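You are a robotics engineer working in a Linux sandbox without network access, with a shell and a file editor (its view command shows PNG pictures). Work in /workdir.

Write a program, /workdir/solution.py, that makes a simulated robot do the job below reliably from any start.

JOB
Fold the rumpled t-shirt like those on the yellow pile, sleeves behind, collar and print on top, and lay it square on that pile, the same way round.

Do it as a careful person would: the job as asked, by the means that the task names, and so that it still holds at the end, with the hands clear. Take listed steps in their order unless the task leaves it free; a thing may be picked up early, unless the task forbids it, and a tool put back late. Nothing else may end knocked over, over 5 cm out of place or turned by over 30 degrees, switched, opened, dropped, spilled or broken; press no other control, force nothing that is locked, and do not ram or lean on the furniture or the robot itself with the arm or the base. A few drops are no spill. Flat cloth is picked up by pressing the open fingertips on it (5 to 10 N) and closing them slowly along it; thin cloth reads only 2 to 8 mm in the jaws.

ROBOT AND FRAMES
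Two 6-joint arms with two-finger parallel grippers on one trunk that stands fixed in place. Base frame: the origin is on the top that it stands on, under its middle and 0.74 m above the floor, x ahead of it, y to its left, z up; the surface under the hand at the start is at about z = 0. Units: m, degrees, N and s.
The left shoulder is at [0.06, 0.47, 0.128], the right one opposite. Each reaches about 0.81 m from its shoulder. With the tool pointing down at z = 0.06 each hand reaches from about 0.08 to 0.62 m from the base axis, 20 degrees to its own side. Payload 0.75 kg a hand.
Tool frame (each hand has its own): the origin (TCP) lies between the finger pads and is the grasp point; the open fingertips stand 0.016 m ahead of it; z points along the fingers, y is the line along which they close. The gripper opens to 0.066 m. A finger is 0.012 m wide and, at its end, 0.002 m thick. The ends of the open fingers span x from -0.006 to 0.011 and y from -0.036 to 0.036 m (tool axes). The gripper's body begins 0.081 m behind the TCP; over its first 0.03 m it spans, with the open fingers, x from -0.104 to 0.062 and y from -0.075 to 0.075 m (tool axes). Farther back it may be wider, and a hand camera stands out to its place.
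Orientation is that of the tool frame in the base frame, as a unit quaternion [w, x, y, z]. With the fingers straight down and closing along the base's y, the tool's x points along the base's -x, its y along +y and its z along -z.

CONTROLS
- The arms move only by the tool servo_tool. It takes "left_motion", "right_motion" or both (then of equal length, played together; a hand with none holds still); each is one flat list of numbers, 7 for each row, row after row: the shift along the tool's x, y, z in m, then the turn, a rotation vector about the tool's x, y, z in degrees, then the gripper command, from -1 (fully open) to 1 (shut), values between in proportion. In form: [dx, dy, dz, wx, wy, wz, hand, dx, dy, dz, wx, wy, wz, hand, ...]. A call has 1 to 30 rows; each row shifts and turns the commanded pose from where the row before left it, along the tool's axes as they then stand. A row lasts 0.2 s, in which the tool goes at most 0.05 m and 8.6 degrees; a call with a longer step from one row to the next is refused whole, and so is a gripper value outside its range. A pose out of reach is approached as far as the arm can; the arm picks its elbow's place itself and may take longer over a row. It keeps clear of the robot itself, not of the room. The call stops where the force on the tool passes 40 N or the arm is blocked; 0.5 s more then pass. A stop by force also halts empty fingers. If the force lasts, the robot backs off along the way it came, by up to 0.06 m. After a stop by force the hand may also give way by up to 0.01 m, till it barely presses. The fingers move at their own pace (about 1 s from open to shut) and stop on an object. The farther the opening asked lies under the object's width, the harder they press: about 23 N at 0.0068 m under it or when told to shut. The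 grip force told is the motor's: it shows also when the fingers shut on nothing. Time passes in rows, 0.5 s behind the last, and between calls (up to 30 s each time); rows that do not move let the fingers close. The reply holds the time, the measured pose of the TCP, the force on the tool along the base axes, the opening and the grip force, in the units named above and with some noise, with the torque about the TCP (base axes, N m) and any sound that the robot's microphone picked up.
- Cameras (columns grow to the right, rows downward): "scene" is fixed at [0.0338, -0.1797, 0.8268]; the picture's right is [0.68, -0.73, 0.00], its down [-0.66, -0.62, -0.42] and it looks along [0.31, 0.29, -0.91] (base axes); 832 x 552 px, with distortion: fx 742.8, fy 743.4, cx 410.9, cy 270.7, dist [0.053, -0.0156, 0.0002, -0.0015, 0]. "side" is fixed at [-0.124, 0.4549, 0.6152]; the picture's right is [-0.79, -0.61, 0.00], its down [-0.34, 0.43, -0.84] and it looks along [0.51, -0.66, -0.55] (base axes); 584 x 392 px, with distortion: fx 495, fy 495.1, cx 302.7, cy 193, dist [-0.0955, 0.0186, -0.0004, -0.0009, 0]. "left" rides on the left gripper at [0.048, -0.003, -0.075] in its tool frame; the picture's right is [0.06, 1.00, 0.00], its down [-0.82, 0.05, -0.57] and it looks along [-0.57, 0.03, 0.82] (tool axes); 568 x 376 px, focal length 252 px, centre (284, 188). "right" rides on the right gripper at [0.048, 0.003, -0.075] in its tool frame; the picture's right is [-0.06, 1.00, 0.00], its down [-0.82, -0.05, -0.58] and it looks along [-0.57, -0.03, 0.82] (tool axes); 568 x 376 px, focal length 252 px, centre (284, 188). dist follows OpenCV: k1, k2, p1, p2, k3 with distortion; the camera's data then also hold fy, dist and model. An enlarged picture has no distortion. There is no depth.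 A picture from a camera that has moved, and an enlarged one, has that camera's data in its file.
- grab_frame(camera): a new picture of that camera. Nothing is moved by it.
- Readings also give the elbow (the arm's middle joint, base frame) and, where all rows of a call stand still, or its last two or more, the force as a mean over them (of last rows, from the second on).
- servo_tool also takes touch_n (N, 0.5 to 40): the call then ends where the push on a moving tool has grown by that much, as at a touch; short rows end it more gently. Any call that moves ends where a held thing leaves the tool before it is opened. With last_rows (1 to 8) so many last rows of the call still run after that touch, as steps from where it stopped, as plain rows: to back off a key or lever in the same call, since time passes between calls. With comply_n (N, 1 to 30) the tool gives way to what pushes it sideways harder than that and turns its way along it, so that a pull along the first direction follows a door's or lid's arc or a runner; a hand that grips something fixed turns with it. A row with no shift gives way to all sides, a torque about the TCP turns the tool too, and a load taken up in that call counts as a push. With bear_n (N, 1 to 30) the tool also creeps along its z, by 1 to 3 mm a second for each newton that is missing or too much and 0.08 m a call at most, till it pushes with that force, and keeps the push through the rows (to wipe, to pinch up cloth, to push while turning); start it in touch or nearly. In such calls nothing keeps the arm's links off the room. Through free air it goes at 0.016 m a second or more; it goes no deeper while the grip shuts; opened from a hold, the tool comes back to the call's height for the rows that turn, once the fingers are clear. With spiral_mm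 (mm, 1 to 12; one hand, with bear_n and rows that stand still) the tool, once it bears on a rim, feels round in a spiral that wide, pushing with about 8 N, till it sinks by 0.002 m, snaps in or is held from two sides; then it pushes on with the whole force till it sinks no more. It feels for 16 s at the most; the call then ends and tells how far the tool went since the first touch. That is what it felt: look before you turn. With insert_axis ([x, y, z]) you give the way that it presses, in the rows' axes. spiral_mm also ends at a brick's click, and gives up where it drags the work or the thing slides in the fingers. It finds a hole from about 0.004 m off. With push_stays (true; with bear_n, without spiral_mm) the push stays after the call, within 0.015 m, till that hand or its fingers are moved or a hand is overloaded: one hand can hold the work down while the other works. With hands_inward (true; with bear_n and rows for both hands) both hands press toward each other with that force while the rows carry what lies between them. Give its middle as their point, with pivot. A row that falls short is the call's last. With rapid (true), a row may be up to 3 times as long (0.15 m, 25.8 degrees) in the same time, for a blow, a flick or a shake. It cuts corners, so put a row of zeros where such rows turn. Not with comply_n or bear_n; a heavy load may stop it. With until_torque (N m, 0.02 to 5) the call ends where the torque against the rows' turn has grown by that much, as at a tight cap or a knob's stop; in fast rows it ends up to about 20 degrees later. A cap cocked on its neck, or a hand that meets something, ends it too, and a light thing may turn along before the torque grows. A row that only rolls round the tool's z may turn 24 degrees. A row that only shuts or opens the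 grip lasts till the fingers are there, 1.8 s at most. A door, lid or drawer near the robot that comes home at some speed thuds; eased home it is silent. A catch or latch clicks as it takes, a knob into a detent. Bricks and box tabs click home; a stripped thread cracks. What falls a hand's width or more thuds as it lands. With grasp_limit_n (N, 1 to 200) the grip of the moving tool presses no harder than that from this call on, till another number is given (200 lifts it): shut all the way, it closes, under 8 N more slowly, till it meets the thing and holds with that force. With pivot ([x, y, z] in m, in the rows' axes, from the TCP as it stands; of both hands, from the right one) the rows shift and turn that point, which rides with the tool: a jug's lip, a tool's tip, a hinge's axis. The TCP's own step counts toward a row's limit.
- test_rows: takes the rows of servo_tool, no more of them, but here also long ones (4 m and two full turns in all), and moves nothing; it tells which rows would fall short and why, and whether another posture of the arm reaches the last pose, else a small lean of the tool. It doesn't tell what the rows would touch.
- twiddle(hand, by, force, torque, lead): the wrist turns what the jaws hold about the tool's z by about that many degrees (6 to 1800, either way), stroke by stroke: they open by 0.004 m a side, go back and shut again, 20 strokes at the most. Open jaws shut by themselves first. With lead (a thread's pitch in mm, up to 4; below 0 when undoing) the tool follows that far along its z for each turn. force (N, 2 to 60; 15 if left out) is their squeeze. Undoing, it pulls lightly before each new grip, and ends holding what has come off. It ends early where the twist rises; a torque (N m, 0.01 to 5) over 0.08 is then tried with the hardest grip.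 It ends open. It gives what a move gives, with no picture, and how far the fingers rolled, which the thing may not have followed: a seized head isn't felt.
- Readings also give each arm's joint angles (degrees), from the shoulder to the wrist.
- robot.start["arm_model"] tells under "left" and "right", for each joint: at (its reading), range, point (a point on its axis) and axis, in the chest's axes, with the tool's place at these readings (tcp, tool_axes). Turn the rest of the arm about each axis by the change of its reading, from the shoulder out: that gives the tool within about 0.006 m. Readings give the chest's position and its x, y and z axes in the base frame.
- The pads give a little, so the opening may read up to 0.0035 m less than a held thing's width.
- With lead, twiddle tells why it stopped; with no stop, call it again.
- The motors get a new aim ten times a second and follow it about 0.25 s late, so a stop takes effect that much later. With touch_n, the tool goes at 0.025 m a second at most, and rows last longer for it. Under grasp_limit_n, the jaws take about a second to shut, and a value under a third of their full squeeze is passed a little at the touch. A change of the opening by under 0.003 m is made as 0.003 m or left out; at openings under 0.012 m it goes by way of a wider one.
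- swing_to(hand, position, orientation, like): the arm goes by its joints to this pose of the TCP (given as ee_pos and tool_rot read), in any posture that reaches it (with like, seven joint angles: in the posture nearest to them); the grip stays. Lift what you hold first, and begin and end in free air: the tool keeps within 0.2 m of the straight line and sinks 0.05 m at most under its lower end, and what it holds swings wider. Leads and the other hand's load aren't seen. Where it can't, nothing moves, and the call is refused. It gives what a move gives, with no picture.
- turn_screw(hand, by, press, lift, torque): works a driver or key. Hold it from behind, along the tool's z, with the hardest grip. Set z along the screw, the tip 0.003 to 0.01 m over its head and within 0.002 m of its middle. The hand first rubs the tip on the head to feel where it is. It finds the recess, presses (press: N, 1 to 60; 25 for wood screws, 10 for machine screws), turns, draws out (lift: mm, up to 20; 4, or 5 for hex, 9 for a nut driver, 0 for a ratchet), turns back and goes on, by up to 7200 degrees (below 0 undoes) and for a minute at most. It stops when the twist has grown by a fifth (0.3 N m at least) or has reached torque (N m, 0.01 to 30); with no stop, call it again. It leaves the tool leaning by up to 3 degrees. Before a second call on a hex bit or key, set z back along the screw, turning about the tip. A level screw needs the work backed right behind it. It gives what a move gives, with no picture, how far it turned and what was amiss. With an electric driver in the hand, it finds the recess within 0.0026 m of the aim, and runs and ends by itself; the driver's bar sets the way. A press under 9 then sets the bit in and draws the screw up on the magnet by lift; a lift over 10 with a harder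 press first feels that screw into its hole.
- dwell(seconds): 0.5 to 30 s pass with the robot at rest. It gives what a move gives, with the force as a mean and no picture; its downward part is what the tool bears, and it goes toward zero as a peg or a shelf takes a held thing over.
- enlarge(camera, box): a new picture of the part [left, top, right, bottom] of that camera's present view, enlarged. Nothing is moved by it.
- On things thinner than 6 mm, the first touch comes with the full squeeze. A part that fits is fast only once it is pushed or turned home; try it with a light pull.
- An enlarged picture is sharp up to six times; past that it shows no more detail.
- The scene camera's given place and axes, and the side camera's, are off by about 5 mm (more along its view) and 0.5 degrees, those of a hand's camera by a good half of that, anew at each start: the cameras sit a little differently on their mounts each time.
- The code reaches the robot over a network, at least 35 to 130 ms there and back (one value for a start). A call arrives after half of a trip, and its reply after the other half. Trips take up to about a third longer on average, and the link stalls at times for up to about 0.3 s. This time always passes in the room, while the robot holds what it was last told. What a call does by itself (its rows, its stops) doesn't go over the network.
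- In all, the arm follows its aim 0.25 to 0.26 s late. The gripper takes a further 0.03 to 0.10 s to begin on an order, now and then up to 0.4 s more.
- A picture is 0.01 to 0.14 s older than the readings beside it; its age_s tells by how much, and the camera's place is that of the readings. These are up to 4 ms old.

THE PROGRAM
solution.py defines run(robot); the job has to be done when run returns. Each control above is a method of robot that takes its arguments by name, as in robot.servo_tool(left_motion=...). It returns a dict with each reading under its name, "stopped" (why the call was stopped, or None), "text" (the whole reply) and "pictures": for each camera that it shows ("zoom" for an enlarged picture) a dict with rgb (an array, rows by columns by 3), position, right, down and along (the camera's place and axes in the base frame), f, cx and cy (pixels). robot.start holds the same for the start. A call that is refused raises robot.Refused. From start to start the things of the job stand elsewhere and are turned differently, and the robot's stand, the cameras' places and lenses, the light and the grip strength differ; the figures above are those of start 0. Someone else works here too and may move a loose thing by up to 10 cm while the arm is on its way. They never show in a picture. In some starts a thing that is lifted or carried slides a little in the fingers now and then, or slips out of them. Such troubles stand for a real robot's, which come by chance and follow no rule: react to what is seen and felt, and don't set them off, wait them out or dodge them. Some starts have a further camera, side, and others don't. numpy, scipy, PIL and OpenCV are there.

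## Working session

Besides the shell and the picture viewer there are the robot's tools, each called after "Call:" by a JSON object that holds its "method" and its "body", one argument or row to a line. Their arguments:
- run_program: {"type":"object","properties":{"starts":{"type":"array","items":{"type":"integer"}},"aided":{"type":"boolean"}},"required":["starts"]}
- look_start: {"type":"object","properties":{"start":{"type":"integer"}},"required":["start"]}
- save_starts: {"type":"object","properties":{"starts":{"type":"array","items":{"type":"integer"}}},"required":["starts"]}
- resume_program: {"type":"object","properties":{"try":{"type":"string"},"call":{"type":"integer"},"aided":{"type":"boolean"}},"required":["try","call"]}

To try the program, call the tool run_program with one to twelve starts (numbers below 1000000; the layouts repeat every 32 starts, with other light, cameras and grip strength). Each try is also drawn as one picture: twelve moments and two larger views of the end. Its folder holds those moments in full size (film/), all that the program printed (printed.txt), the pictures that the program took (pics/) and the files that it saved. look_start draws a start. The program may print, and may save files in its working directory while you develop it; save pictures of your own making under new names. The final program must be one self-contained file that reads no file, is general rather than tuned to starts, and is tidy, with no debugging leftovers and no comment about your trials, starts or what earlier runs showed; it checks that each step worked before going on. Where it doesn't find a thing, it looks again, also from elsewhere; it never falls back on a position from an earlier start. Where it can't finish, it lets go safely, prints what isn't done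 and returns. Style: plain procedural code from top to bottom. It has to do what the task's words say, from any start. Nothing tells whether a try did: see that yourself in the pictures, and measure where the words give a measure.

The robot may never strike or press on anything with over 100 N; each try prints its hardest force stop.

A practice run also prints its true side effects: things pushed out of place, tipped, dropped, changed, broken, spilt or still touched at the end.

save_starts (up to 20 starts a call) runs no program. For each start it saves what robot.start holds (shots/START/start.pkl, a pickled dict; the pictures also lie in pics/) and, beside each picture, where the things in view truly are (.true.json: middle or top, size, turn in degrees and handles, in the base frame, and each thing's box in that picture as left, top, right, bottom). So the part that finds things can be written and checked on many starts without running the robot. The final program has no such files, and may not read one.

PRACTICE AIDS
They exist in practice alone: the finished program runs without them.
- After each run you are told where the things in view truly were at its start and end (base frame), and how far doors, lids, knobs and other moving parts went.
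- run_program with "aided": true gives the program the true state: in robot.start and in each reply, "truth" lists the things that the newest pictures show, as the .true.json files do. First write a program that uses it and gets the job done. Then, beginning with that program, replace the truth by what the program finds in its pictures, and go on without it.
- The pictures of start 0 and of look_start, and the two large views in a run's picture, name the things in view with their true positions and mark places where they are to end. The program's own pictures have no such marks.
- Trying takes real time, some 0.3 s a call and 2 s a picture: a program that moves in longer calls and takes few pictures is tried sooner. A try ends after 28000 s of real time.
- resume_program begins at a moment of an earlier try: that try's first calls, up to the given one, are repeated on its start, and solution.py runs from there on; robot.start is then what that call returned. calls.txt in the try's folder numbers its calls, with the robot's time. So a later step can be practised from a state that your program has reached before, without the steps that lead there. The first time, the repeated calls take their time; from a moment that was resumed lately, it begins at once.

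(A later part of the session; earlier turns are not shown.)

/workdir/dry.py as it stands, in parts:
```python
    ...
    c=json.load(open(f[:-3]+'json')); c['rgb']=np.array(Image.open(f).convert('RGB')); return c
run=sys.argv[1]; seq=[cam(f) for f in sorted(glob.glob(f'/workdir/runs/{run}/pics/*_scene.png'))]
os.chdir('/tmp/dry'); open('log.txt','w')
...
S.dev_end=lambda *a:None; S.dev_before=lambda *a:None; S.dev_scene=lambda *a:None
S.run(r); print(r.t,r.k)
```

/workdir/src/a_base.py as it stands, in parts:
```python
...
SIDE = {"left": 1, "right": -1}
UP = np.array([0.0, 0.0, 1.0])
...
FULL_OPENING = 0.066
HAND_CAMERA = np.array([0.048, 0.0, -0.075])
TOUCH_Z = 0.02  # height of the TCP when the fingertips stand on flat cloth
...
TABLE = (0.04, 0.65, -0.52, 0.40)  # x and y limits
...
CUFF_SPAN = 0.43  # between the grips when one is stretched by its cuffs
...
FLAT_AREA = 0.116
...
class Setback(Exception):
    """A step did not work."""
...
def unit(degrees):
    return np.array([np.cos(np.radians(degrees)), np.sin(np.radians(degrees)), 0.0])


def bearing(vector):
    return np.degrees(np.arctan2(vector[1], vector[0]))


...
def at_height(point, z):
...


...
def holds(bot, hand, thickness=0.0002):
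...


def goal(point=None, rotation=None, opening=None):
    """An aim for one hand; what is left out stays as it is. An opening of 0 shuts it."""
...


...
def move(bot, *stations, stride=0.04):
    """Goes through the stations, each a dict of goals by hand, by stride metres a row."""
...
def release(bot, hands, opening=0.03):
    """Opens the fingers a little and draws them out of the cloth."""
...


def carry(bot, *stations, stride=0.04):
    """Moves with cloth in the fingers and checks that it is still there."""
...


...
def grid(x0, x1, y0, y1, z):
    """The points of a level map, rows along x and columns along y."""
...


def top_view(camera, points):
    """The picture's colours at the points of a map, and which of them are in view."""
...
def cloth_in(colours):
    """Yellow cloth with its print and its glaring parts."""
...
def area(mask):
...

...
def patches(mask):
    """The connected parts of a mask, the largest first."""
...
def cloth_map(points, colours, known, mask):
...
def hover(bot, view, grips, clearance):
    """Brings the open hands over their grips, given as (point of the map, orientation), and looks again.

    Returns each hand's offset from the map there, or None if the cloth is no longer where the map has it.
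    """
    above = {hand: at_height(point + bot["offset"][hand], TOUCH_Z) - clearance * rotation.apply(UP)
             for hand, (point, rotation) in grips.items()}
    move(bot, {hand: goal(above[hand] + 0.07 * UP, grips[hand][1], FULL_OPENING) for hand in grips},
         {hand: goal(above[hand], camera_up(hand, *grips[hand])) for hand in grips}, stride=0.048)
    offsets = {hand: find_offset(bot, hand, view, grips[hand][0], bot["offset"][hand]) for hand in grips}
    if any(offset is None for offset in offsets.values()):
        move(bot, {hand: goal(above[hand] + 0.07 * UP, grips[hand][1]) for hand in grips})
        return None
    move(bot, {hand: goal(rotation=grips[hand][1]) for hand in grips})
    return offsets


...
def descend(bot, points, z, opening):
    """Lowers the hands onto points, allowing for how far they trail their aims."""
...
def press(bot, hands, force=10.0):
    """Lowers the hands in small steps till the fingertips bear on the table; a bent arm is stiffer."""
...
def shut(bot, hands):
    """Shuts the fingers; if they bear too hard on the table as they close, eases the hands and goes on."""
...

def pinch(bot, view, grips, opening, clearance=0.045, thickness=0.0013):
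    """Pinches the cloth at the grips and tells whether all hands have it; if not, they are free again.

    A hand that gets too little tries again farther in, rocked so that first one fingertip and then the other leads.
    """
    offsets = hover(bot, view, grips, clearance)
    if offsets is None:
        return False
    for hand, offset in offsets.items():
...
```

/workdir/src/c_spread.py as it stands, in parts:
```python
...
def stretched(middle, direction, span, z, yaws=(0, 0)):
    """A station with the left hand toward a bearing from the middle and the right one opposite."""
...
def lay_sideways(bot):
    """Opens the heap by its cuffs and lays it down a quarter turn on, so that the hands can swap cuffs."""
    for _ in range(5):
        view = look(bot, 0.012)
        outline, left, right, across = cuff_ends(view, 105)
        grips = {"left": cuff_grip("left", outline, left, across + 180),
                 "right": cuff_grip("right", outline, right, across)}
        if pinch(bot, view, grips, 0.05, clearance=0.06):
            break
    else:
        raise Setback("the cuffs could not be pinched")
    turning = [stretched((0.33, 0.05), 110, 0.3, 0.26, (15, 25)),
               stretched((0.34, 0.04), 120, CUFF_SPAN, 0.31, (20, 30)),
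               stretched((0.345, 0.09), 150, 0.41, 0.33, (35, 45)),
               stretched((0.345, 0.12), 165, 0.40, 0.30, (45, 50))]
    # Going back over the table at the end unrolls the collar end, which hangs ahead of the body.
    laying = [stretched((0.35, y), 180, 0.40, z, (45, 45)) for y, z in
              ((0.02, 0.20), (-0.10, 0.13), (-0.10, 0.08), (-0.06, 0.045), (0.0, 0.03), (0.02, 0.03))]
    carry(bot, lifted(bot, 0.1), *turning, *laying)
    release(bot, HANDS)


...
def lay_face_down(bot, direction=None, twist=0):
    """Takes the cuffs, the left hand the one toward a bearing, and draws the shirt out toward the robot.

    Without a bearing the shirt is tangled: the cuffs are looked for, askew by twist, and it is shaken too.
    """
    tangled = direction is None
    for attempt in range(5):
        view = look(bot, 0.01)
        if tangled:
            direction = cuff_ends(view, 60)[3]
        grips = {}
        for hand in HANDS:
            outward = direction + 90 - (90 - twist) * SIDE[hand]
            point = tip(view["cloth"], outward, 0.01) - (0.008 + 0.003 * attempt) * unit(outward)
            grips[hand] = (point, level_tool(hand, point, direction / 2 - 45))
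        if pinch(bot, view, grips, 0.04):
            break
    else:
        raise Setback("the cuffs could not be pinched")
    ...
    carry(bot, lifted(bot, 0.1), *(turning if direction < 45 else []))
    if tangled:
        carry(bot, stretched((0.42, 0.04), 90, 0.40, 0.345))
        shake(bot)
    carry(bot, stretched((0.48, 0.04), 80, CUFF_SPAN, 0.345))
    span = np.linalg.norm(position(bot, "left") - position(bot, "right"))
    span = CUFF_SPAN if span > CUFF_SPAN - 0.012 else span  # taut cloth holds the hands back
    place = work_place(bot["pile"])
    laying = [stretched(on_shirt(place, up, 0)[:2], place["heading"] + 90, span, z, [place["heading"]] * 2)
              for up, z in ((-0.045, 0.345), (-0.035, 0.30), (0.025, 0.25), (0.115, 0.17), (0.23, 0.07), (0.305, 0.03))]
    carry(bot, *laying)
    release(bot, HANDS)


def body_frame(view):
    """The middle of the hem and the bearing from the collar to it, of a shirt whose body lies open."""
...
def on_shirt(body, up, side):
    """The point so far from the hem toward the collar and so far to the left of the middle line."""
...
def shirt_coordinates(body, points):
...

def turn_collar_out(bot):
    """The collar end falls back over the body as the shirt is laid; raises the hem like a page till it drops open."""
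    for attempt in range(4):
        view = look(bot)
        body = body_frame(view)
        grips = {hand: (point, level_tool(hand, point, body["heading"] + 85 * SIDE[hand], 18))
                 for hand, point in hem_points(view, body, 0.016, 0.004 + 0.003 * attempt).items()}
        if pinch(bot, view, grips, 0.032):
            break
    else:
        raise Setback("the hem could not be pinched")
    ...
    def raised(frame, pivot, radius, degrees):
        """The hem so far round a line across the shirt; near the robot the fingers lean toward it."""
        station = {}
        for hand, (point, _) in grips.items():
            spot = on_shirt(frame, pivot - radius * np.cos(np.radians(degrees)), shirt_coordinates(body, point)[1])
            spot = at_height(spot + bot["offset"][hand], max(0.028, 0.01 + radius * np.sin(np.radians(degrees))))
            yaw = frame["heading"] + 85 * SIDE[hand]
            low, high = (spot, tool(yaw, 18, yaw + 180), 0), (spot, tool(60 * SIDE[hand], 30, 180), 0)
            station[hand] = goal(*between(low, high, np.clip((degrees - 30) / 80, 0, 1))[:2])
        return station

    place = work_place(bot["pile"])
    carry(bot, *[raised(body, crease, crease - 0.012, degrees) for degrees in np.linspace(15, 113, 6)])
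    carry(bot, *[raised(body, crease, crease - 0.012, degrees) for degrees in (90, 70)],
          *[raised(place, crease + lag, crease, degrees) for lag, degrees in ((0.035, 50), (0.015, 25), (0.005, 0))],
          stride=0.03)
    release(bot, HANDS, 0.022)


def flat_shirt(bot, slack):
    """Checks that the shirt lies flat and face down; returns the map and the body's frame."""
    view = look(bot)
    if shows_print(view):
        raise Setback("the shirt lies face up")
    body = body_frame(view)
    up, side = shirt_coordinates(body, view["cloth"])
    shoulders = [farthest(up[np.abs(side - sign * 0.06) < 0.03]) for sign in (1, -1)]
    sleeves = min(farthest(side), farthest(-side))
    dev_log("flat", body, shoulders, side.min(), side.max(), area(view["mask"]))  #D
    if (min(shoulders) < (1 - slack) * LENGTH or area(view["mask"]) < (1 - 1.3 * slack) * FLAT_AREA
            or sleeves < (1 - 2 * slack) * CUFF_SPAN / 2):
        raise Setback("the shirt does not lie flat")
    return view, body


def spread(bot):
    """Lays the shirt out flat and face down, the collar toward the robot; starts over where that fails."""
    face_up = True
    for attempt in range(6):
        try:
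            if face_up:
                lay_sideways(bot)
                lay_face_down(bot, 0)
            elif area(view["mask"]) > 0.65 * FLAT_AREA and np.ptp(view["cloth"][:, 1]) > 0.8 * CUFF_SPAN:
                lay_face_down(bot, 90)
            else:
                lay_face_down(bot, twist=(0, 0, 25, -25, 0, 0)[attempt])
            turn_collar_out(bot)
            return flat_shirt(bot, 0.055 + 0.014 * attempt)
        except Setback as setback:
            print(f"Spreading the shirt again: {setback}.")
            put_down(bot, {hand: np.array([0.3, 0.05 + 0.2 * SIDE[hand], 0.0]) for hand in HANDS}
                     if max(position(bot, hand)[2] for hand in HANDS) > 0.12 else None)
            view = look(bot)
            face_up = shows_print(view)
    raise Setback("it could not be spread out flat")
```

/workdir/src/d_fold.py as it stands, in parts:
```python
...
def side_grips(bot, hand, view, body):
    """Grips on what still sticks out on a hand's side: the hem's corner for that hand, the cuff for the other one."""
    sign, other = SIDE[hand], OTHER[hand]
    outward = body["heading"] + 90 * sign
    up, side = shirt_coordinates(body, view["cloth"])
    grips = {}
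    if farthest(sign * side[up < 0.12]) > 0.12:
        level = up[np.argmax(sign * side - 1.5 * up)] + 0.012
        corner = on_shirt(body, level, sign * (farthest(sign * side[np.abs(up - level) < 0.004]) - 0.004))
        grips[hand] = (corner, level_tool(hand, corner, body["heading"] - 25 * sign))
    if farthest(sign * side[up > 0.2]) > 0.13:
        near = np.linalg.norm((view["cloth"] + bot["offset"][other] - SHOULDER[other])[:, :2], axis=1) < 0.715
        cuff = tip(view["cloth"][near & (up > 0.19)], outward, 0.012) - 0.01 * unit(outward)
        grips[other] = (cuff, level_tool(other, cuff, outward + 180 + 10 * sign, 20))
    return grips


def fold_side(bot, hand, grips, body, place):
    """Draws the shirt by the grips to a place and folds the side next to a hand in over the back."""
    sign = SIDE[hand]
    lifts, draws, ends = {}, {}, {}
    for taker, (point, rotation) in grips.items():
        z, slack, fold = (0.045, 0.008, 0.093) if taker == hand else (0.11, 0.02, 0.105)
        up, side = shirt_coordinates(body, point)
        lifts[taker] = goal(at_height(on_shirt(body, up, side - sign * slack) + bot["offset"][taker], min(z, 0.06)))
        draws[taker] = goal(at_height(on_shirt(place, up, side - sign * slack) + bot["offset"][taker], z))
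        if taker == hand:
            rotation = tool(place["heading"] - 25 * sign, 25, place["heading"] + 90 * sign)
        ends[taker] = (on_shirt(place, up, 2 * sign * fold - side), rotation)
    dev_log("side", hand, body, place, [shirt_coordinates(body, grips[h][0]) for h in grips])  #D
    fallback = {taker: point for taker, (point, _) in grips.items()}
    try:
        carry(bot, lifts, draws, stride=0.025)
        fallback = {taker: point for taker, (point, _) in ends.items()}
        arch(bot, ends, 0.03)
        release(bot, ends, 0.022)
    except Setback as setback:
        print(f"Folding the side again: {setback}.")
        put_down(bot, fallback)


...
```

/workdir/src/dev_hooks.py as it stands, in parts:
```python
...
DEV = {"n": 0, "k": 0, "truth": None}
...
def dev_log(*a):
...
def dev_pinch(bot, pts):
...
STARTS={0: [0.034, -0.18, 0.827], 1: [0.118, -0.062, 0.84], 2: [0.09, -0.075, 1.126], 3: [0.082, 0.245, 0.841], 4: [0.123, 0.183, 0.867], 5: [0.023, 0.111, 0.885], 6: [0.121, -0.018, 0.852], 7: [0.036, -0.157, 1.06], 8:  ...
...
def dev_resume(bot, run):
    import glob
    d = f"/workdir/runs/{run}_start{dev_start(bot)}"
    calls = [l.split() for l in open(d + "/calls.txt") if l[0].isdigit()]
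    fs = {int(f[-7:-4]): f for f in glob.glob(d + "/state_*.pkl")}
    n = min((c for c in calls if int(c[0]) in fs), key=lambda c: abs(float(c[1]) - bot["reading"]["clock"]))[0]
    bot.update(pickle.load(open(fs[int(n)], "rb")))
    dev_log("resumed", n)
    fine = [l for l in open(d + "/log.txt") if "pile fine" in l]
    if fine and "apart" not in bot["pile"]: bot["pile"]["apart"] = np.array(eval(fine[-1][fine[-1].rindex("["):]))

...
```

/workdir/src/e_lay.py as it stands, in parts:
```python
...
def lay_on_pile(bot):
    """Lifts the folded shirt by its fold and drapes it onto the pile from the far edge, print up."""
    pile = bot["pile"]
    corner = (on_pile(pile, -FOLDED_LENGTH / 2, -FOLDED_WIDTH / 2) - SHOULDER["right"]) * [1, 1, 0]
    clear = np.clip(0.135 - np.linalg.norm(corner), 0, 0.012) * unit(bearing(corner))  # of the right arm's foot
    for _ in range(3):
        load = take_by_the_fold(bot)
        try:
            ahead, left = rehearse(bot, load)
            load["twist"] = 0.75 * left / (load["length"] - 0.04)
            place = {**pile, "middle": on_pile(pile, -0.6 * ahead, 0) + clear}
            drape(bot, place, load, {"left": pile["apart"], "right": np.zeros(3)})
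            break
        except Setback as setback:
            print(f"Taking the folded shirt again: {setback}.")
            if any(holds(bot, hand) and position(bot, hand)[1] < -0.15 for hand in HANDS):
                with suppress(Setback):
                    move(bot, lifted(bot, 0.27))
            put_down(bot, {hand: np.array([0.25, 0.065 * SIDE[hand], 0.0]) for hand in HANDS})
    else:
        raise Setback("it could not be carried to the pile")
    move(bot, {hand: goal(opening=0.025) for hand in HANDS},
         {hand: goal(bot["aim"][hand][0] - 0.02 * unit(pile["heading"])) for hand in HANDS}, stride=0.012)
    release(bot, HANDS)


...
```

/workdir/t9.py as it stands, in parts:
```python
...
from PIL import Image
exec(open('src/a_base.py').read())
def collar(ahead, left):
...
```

View /workdir/v/a.png

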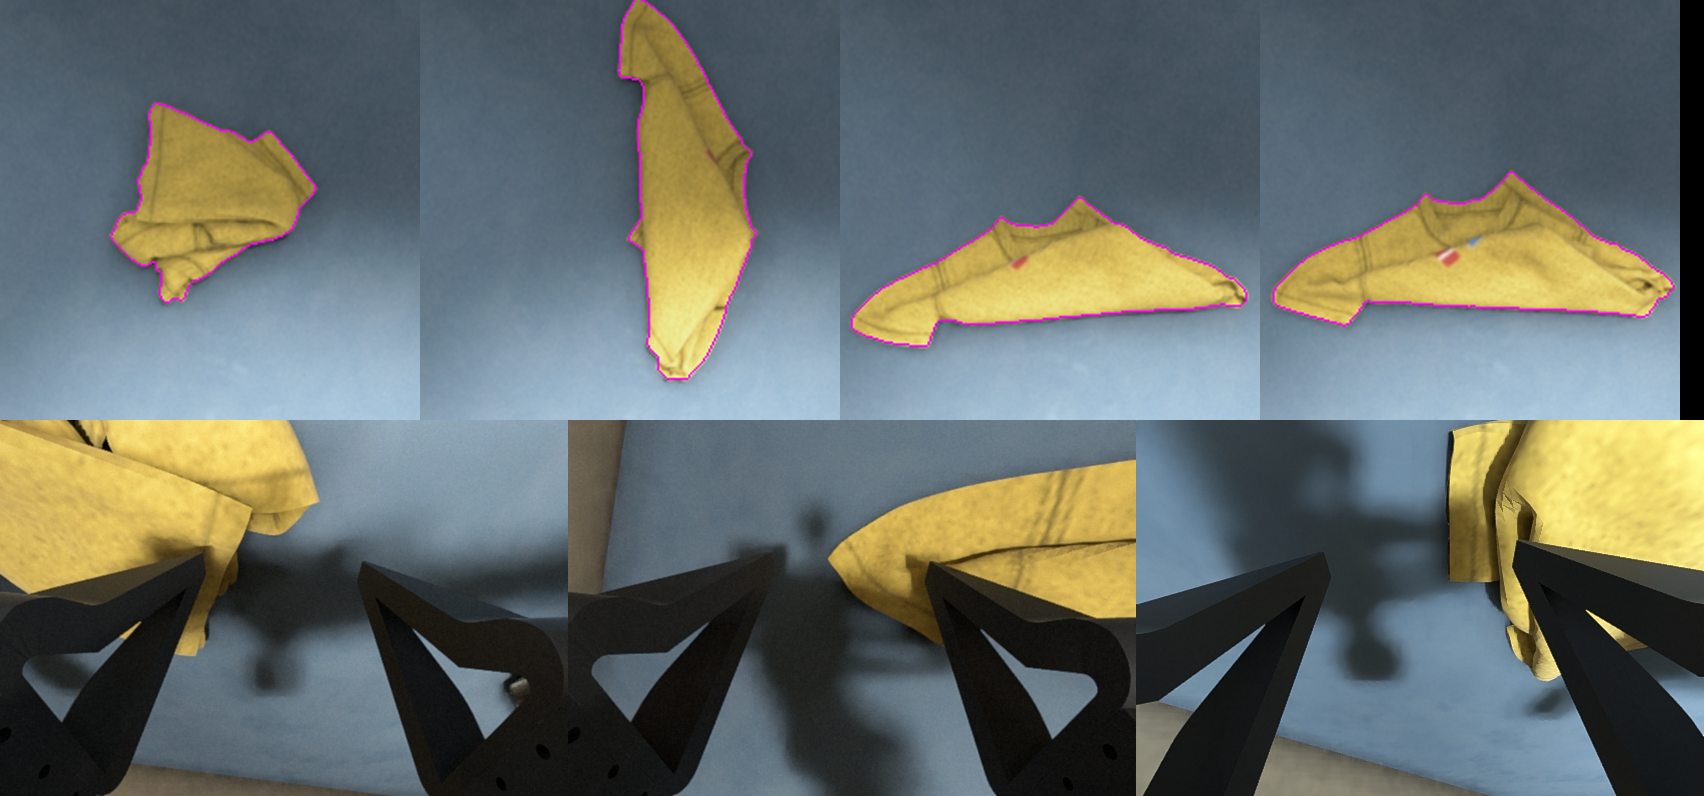

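```bash
cd /workdir && cp -r src src_v11 && python3 - <<'E'
def sub(p,pairs):
    s=open(p).read()
    for a,b in pairs:
        assert s.count(a)==1,(p,a)
        s=s.replace(a,b)
    open(p,'w').write(s)
s=open('src/a_base.py').read()
i=s.index('def pinch(bot'); 
s=s[:i]+'''def close_on(bot, view, grips, points, opening, thickness, retries):
    """Closes the hands on the cloth at the points and tells whether all of them have it.

    A hand that gets too little tries again, rocked by so many degrees onto its inner fingertip and so much farther in.
    """
    for retry in (*retries, None):
        descend(bot, points, 0.017, opening)
        press(bot, points)
        shut(bot, points)
        dev_pinch(bot, points)  #D
        points = {hand: point for hand, point in points.items() if not holds(bot, hand, thickness)}
        if not points or retry is None:
            return not points
        again, (rock, deeper) = {}, retry
        for hand in points:
            point, rotation = grips[hand]
            nearest = np.argsort(np.linalg.norm(view["cloth"] - point, axis=1))[:600]
            inward = unit(bearing(view["cloth"][nearest].mean(0) - point))
            points[hand] = points[hand] + deeper * inward
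            rocked = Rotation.from_euler("x", rock * np.sign(rotation.apply([0, 1, 0]) @ inward), degrees=True)
            again[hand] = goal(at_height(points[hand], 0.055), rotation * rocked)
        move(bot, {hand: goal(opening=opening) for hand in points}, again, stride=0.02)


def pinch(bot, view, grips, opening, clearance=0.045, thickness=0.0013, retries=((5, 0.004), (-4, 0.004))):
    """Pinches the cloth at the grips and tells whether all hands have it; if not, they are free again."""
    try:
        offsets = hover(bot, view, grips, clearance)
        if offsets is None:
            return False
        for hand, offset in offsets.items():
            bot["looks"][hand] += 1
            bot["offset"][hand] += (offset - bot["offset"][hand]) / min(bot["looks"][hand], 2)
        points = {hand: grips[hand][0] + offsets[hand] for hand in grips}
        if close_on(bot, view, grips, points, opening, thickness, retries):
            return True
    except Setback as setback:
        print(f"Reaching for the cloth again: {setback}.")
    release(bot, grips, opening)
    return False


'''
open('src/a_base.py','w').write(s)
sub('src/a_base.py',[('''    above = {hand: at_height(point + bot["offset"][hand], TOUCH_Z) - clearance * rotation.apply(UP)
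             for hand, (point, rotation) in grips.items()}
''','''    above = {}
    for hand, (point, rotation) in grips.items():
        axis = rotation.apply(UP)
        sweep = GRIPPER_RADIUS * np.hypot(*axis[:2]) + GRIPPER_SETBACK * axis[2]  # of its body below the TCP as it rolls
        above[hand] = at_height(point + bot["offset"][hand], TOUCH_Z) - clearance * axis
        above[hand][2] = max(above[hand][2], sweep + 0.045)
'''),
('HAND_CAMERA = ','GRIPPER_RADIUS, GRIPPER_BEHIND = 0.128, 0.081  # of its body, from the TCP\nHAND_CAMERA = '),
('GRIPPER_SETBACK','GRIPPER_BEHIND')])
sub('src/d_fold.py',[('< 0.004]) - 0.004))','< 0.004]) - 0.007))'),('(0.045, 0.008, 0.093)','(0.045, 0.008, 0.086)')])
sub('src/e_lay.py',[('0.75 * left /','0.95 * (left - 0.004) /')])
sub('src/c_spread.py',[
('0.05, clearance=0.06):','0.05, clearance=0.06, retries=((-5, 0), (4, 0))):'),
('''    Without a bearing the shirt is tangled: the cuffs are looked for, askew by twist, and it is shaken too.
    """
    tangled = direction is None
''','''    Without a bearing the shirt is tangled: the cuffs are looked for, askew by twist, and it is shaken too.
    Unless the shirt lay face up, its collar end hangs ahead of the body; going back at the end unrolls it.
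    """
    tangled = direction is None
    path = [(-0.045, 0.345), (-0.035, 0.30), (0.025, 0.25)]
    path += ([(0.115, 0.17), (0.23, 0.07), (0.305, 0.03)] if direction == 0 else
             [(0.115, 0.2), (0.26, 0.16), (0.395, 0.13), (0.395, 0.08), (0.36, 0.045), (0.315, 0.03)])
'''),
('''    laying = [stretched(on_shirt(place, up, 0)[:2], place["heading"] + 90, span, z, [place["heading"]] * 2)
              for up, z in ((-0.045, 0.345), (-0.035, 0.30), (0.025, 0.25), (0.115, 0.17), (0.23, 0.07), (0.305, 0.03))]
    carry(bot, *laying)
''','''    carry(bot, *[stretched(on_shirt(place, up, 0)[:2], place["heading"] + 90, span, z, [place["heading"]] * 2)
                 for up, z in path])
'''),
('''def turn_collar_out(bot):
    """The collar end falls back over the body as the shirt is laid; raises the hem like a page till it drops open."""
''','''def draw_by_hem(bot, turn):
    """Draws the shirt taut by its hem, to its place.

    With turn the hem is first raised like a page, till a collar end that has fallen back over the body drops open.
    """
'''),
('''            spot = on_shirt(frame, pivot - radius * np.cos(np.radians(degrees)), shirt_coordinates(body, point)[1])
''','''            across = shirt_coordinates(body, point)[1] + 0.004 * SIDE[hand]  # a slack hem curls under
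            spot = on_shirt(frame, pivot - radius * np.cos(np.radians(degrees)), across)
'''),
('''    carry(bot, *[raised(body, crease, crease - 0.012, degrees) for degrees in np.linspace(15, 113, 6)])
    carry(bot, *[raised(body, crease, crease - 0.012, degrees) for degrees in (90, 70)],
          *[raised(place, crease + lag, crease, degrees) for lag, degrees in ((0.035, 50), (0.015, 25), (0.005, 0))],
          stride=0.03)
''','''    if turn:
        carry(bot, *[raised(body, crease, crease - 0.012, degrees) for degrees in np.linspace(15, 113, 6)])
        way = [raised(body, crease, crease - 0.012, degrees) for degrees in (90, 70)]
        way += [raised(place, crease + lag, crease, degrees) for lag, degrees in ((0.035, 50), (0.015, 25))]
    else:
        way = [raised(body, crease, crease, 10), raised(place, crease + 0.015, crease, 12)]
    carry(bot, *way, raised(place, crease + 0.005, crease, 0), stride=0.03)
'''),
('''            or sleeves < (1 - 2 * slack) * CUFF_SPAN / 2):''','''            or sleeves < (1 - 2 * slack) * CUFF_SPAN / 2 or -up.min() > 0.29 * slack):'''),
('''    dev_log("flat", body, shoulders, side.min(), side.max(), area(view["mask"]))  #D
''','''    dev_log("flat", body, shoulders, side.min(), side.max(), area(view["mask"]), "curl", -up.min())  #D
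    if dev_fail(bot): raise Setback("forced")  #D
'''),
('''    for attempt in range(6):
        try:
            if face_up:
                lay_sideways(bot)
                lay_face_down(bot, 0)
            elif area(view["mask"]) > 0.65 * FLAT_AREA and np.ptp(view["cloth"][:, 1]) > 0.8 * CUFF_SPAN:
                lay_face_down(bot, 90)
            else:
                lay_face_down(bot, twist=(0, 0, 25, -25, 0, 0)[attempt])
            turn_collar_out(bot)
            return flat_shirt(bot, 0.055 + 0.014 * attempt)
''','''    for attempt in range(6):
        slack = 0.055 + 0.012 * attempt
        try:
            if face_up:
                lay_sideways(bot)
                lay_face_down(bot, 0)
            else:
                lies_open = area(view["mask"]) > 0.65 * FLAT_AREA and np.ptp(view["cloth"][:, 1]) > 0.8 * CUFF_SPAN
                lay_face_down(bot, *((90, 0) if lies_open else (None, (0, 0, 25, -25, 0, 0)[attempt])))
                draw_by_hem(bot, turn=False)
                with suppress(Setback):
                    return flat_shirt(bot, slack)
            draw_by_hem(bot, turn=True)
            return flat_shirt(bot, slack)
'''),
])
open('src/dev_hooks.py','a').write('''
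def dev_fail(bot):
    DEV["flats"] = DEV.get("flats", 0) + 1
    return DEV["flats"] == 1 and FORCE_RETRY and int(abs(bot["robot"].start["pictures"]["scene"]["position"][0]) * 1e4) % 3 == 0
FORCE_RETRY = True
''')
E
python3 - <<'E'
import glob,json,numpy as np,re
import sys; sys.path.insert(0,'/workdir')
from PIL import Image
from solution import *
import solution as S
S.dev_log=lambda *a:None
# hem curl in earlier flats
for d in sorted(glob.glob('/workdir/runs/08[69]_*')):
    calls=[l.split() for l in open(d+'/calls.txt') if l[0].isdigit()]
    log=open(d+'/log.txt').read().split('\n')
    looks=[l for l in log if len(l.split())>1 and l.split()[1] in('look','flat')]
    sc=sorted(glob.glob(d+'/pics/*_scene.png'))[1:]
    k=-1;out=[]
    for l in looks:
        if l.split()[1]=='look': k+=1; continue
        f=sc[k]; cam=json.load(open(f[:-3]+'json')); cam['rgb']=np.array(Image.open(f).convert('RGB'))
        pts=grid(*TABLE,0.005); c,i=top_view(cam,pts); m=patches(cloth_in(c)&i)[0]; v=cloth_map(pts,c,i,m)
        try: b=body_frame(v); up,side=shirt_coordinates(b,v['cloth']); out.append(round(-up.min(),3))
        except Setback: out.append(None)
    print(d[14:],out)
E
```

```text
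086_start1 [np.float64(0.005)]
086_start10 [np.float64(0.008)]
086_start13 [np.float64(0.004)]
086_start2 [np.float64(0.005)]
086_start21 [np.float64(0.013)]
086_start22 [np.float64(0.003)]
086_start30 [np.float64(0.004)]
086_start7 [np.float64(0.004)]
089_start112 [np.float64(0.003)]
089_start115 [np.float64(0.004)]
089_start123 [np.float64(0.005)]
089_start128 [np.float64(0.005)]
089_start13 [np.float64(0.007)]
089_start130 [np.float64(0.005)]
089_start131 [np.float64(0.016)]
089_start21 [np.float64(0.003), np.float64(0.003), np.float64(0.012), np.float64(0.024), np.float64(0.013), np.float64(0.003)]
089_start22 [np.float64(0.006)]
089_start30 [np.float64(0.091), np.float64(0.012)]
089_start7 [np.float64(0.002)]
089_start8 [np.float64(0.01), np.float64(0.008)]
```

```bash
cd /workdir && sed -i 's/-up.min() > 0.29 \* slack/-up.min() > 0.22 * slack/' src/c_spread.py && ./mk.sh && sed -i 's/^S.run(r)/if len(sys.argv)>4: S.dev_fail=lambda bot,c=[0]:(c.__setitem__(0,c[0]+1) or c[0]<=2)\nelse: S.FORCE_RETRY=False\nS.run(r)/' dry.py && python3 dry.py 086_start22 "[1,2,3,4,5,6,7,8,9,9]" "(0.253,-0.265)" 2>&1 | tail; python3 dry.py 086_start22 "[1,2,3,4,4,4,4,4,3,4,5,6,7,8,9,9]" "(0.253,-0.265)" f 2>&1 | tail -20; grep ELBOW /tmp/dry/log.txt; python3 - <<'E'
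import pickle
print([s for s in range(32) if int(abs(pickle.load(open(f'/workdir/shots/{s}/start.pkl','rb'))['pictures']['scene']['position'][0])*1e4)%3==0])
E
```

```text
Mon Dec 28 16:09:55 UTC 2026
The folded shirt lies on the yellow pile.
205.29999999999998 10
Spreading the shirt again: forced.
The folded shirt lies on the yellow pile.
259.9999999999999 16
#24 ELBOW [0.0223, 0.5003, 0.4312] [0.2423, 0.3237, 0.11]
[3, 5, 6, 7, 11, 13, 15, 17, 19, 21, 23, 25, 26, 29, 30, 31]
```

```bash
cd /workdir && python3 - <<'E'
s=open('src/dev_hooks.py').read()
s=s.replace('int(abs(bot["robot"].start["pictures"]["scene"]["position"][0]) * 1e4) % 3 == 0','any(np.linalg.norm(np.array(bot["robot"].start["pictures"]["scene"]["position"]) - STARTS[k]) < 0.002 for k in (21, 22, 10, 14))')
open('src/dev_hooks.py','w').write(s)
E
./mk.sh && python3 dry.py 086_start22 "[1,2,3,4,4,4,4,4,3,4,5,6,7,8,9,9]" "(0.253,-0.265)" f 2>&1 | tail -3; python3 -c "
import solution as S,pickle
class R: start=pickle.load(open('shots/22/start.pkl','rb'))
print(S.dev_fail({'robot':R}),S.dev_fail({'robot':R}))"
```

```text
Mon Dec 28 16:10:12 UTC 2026
Spreading the shirt again: forced.
The folded shirt lies on the yellow pile.
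259.9999999999999 16
True False
```

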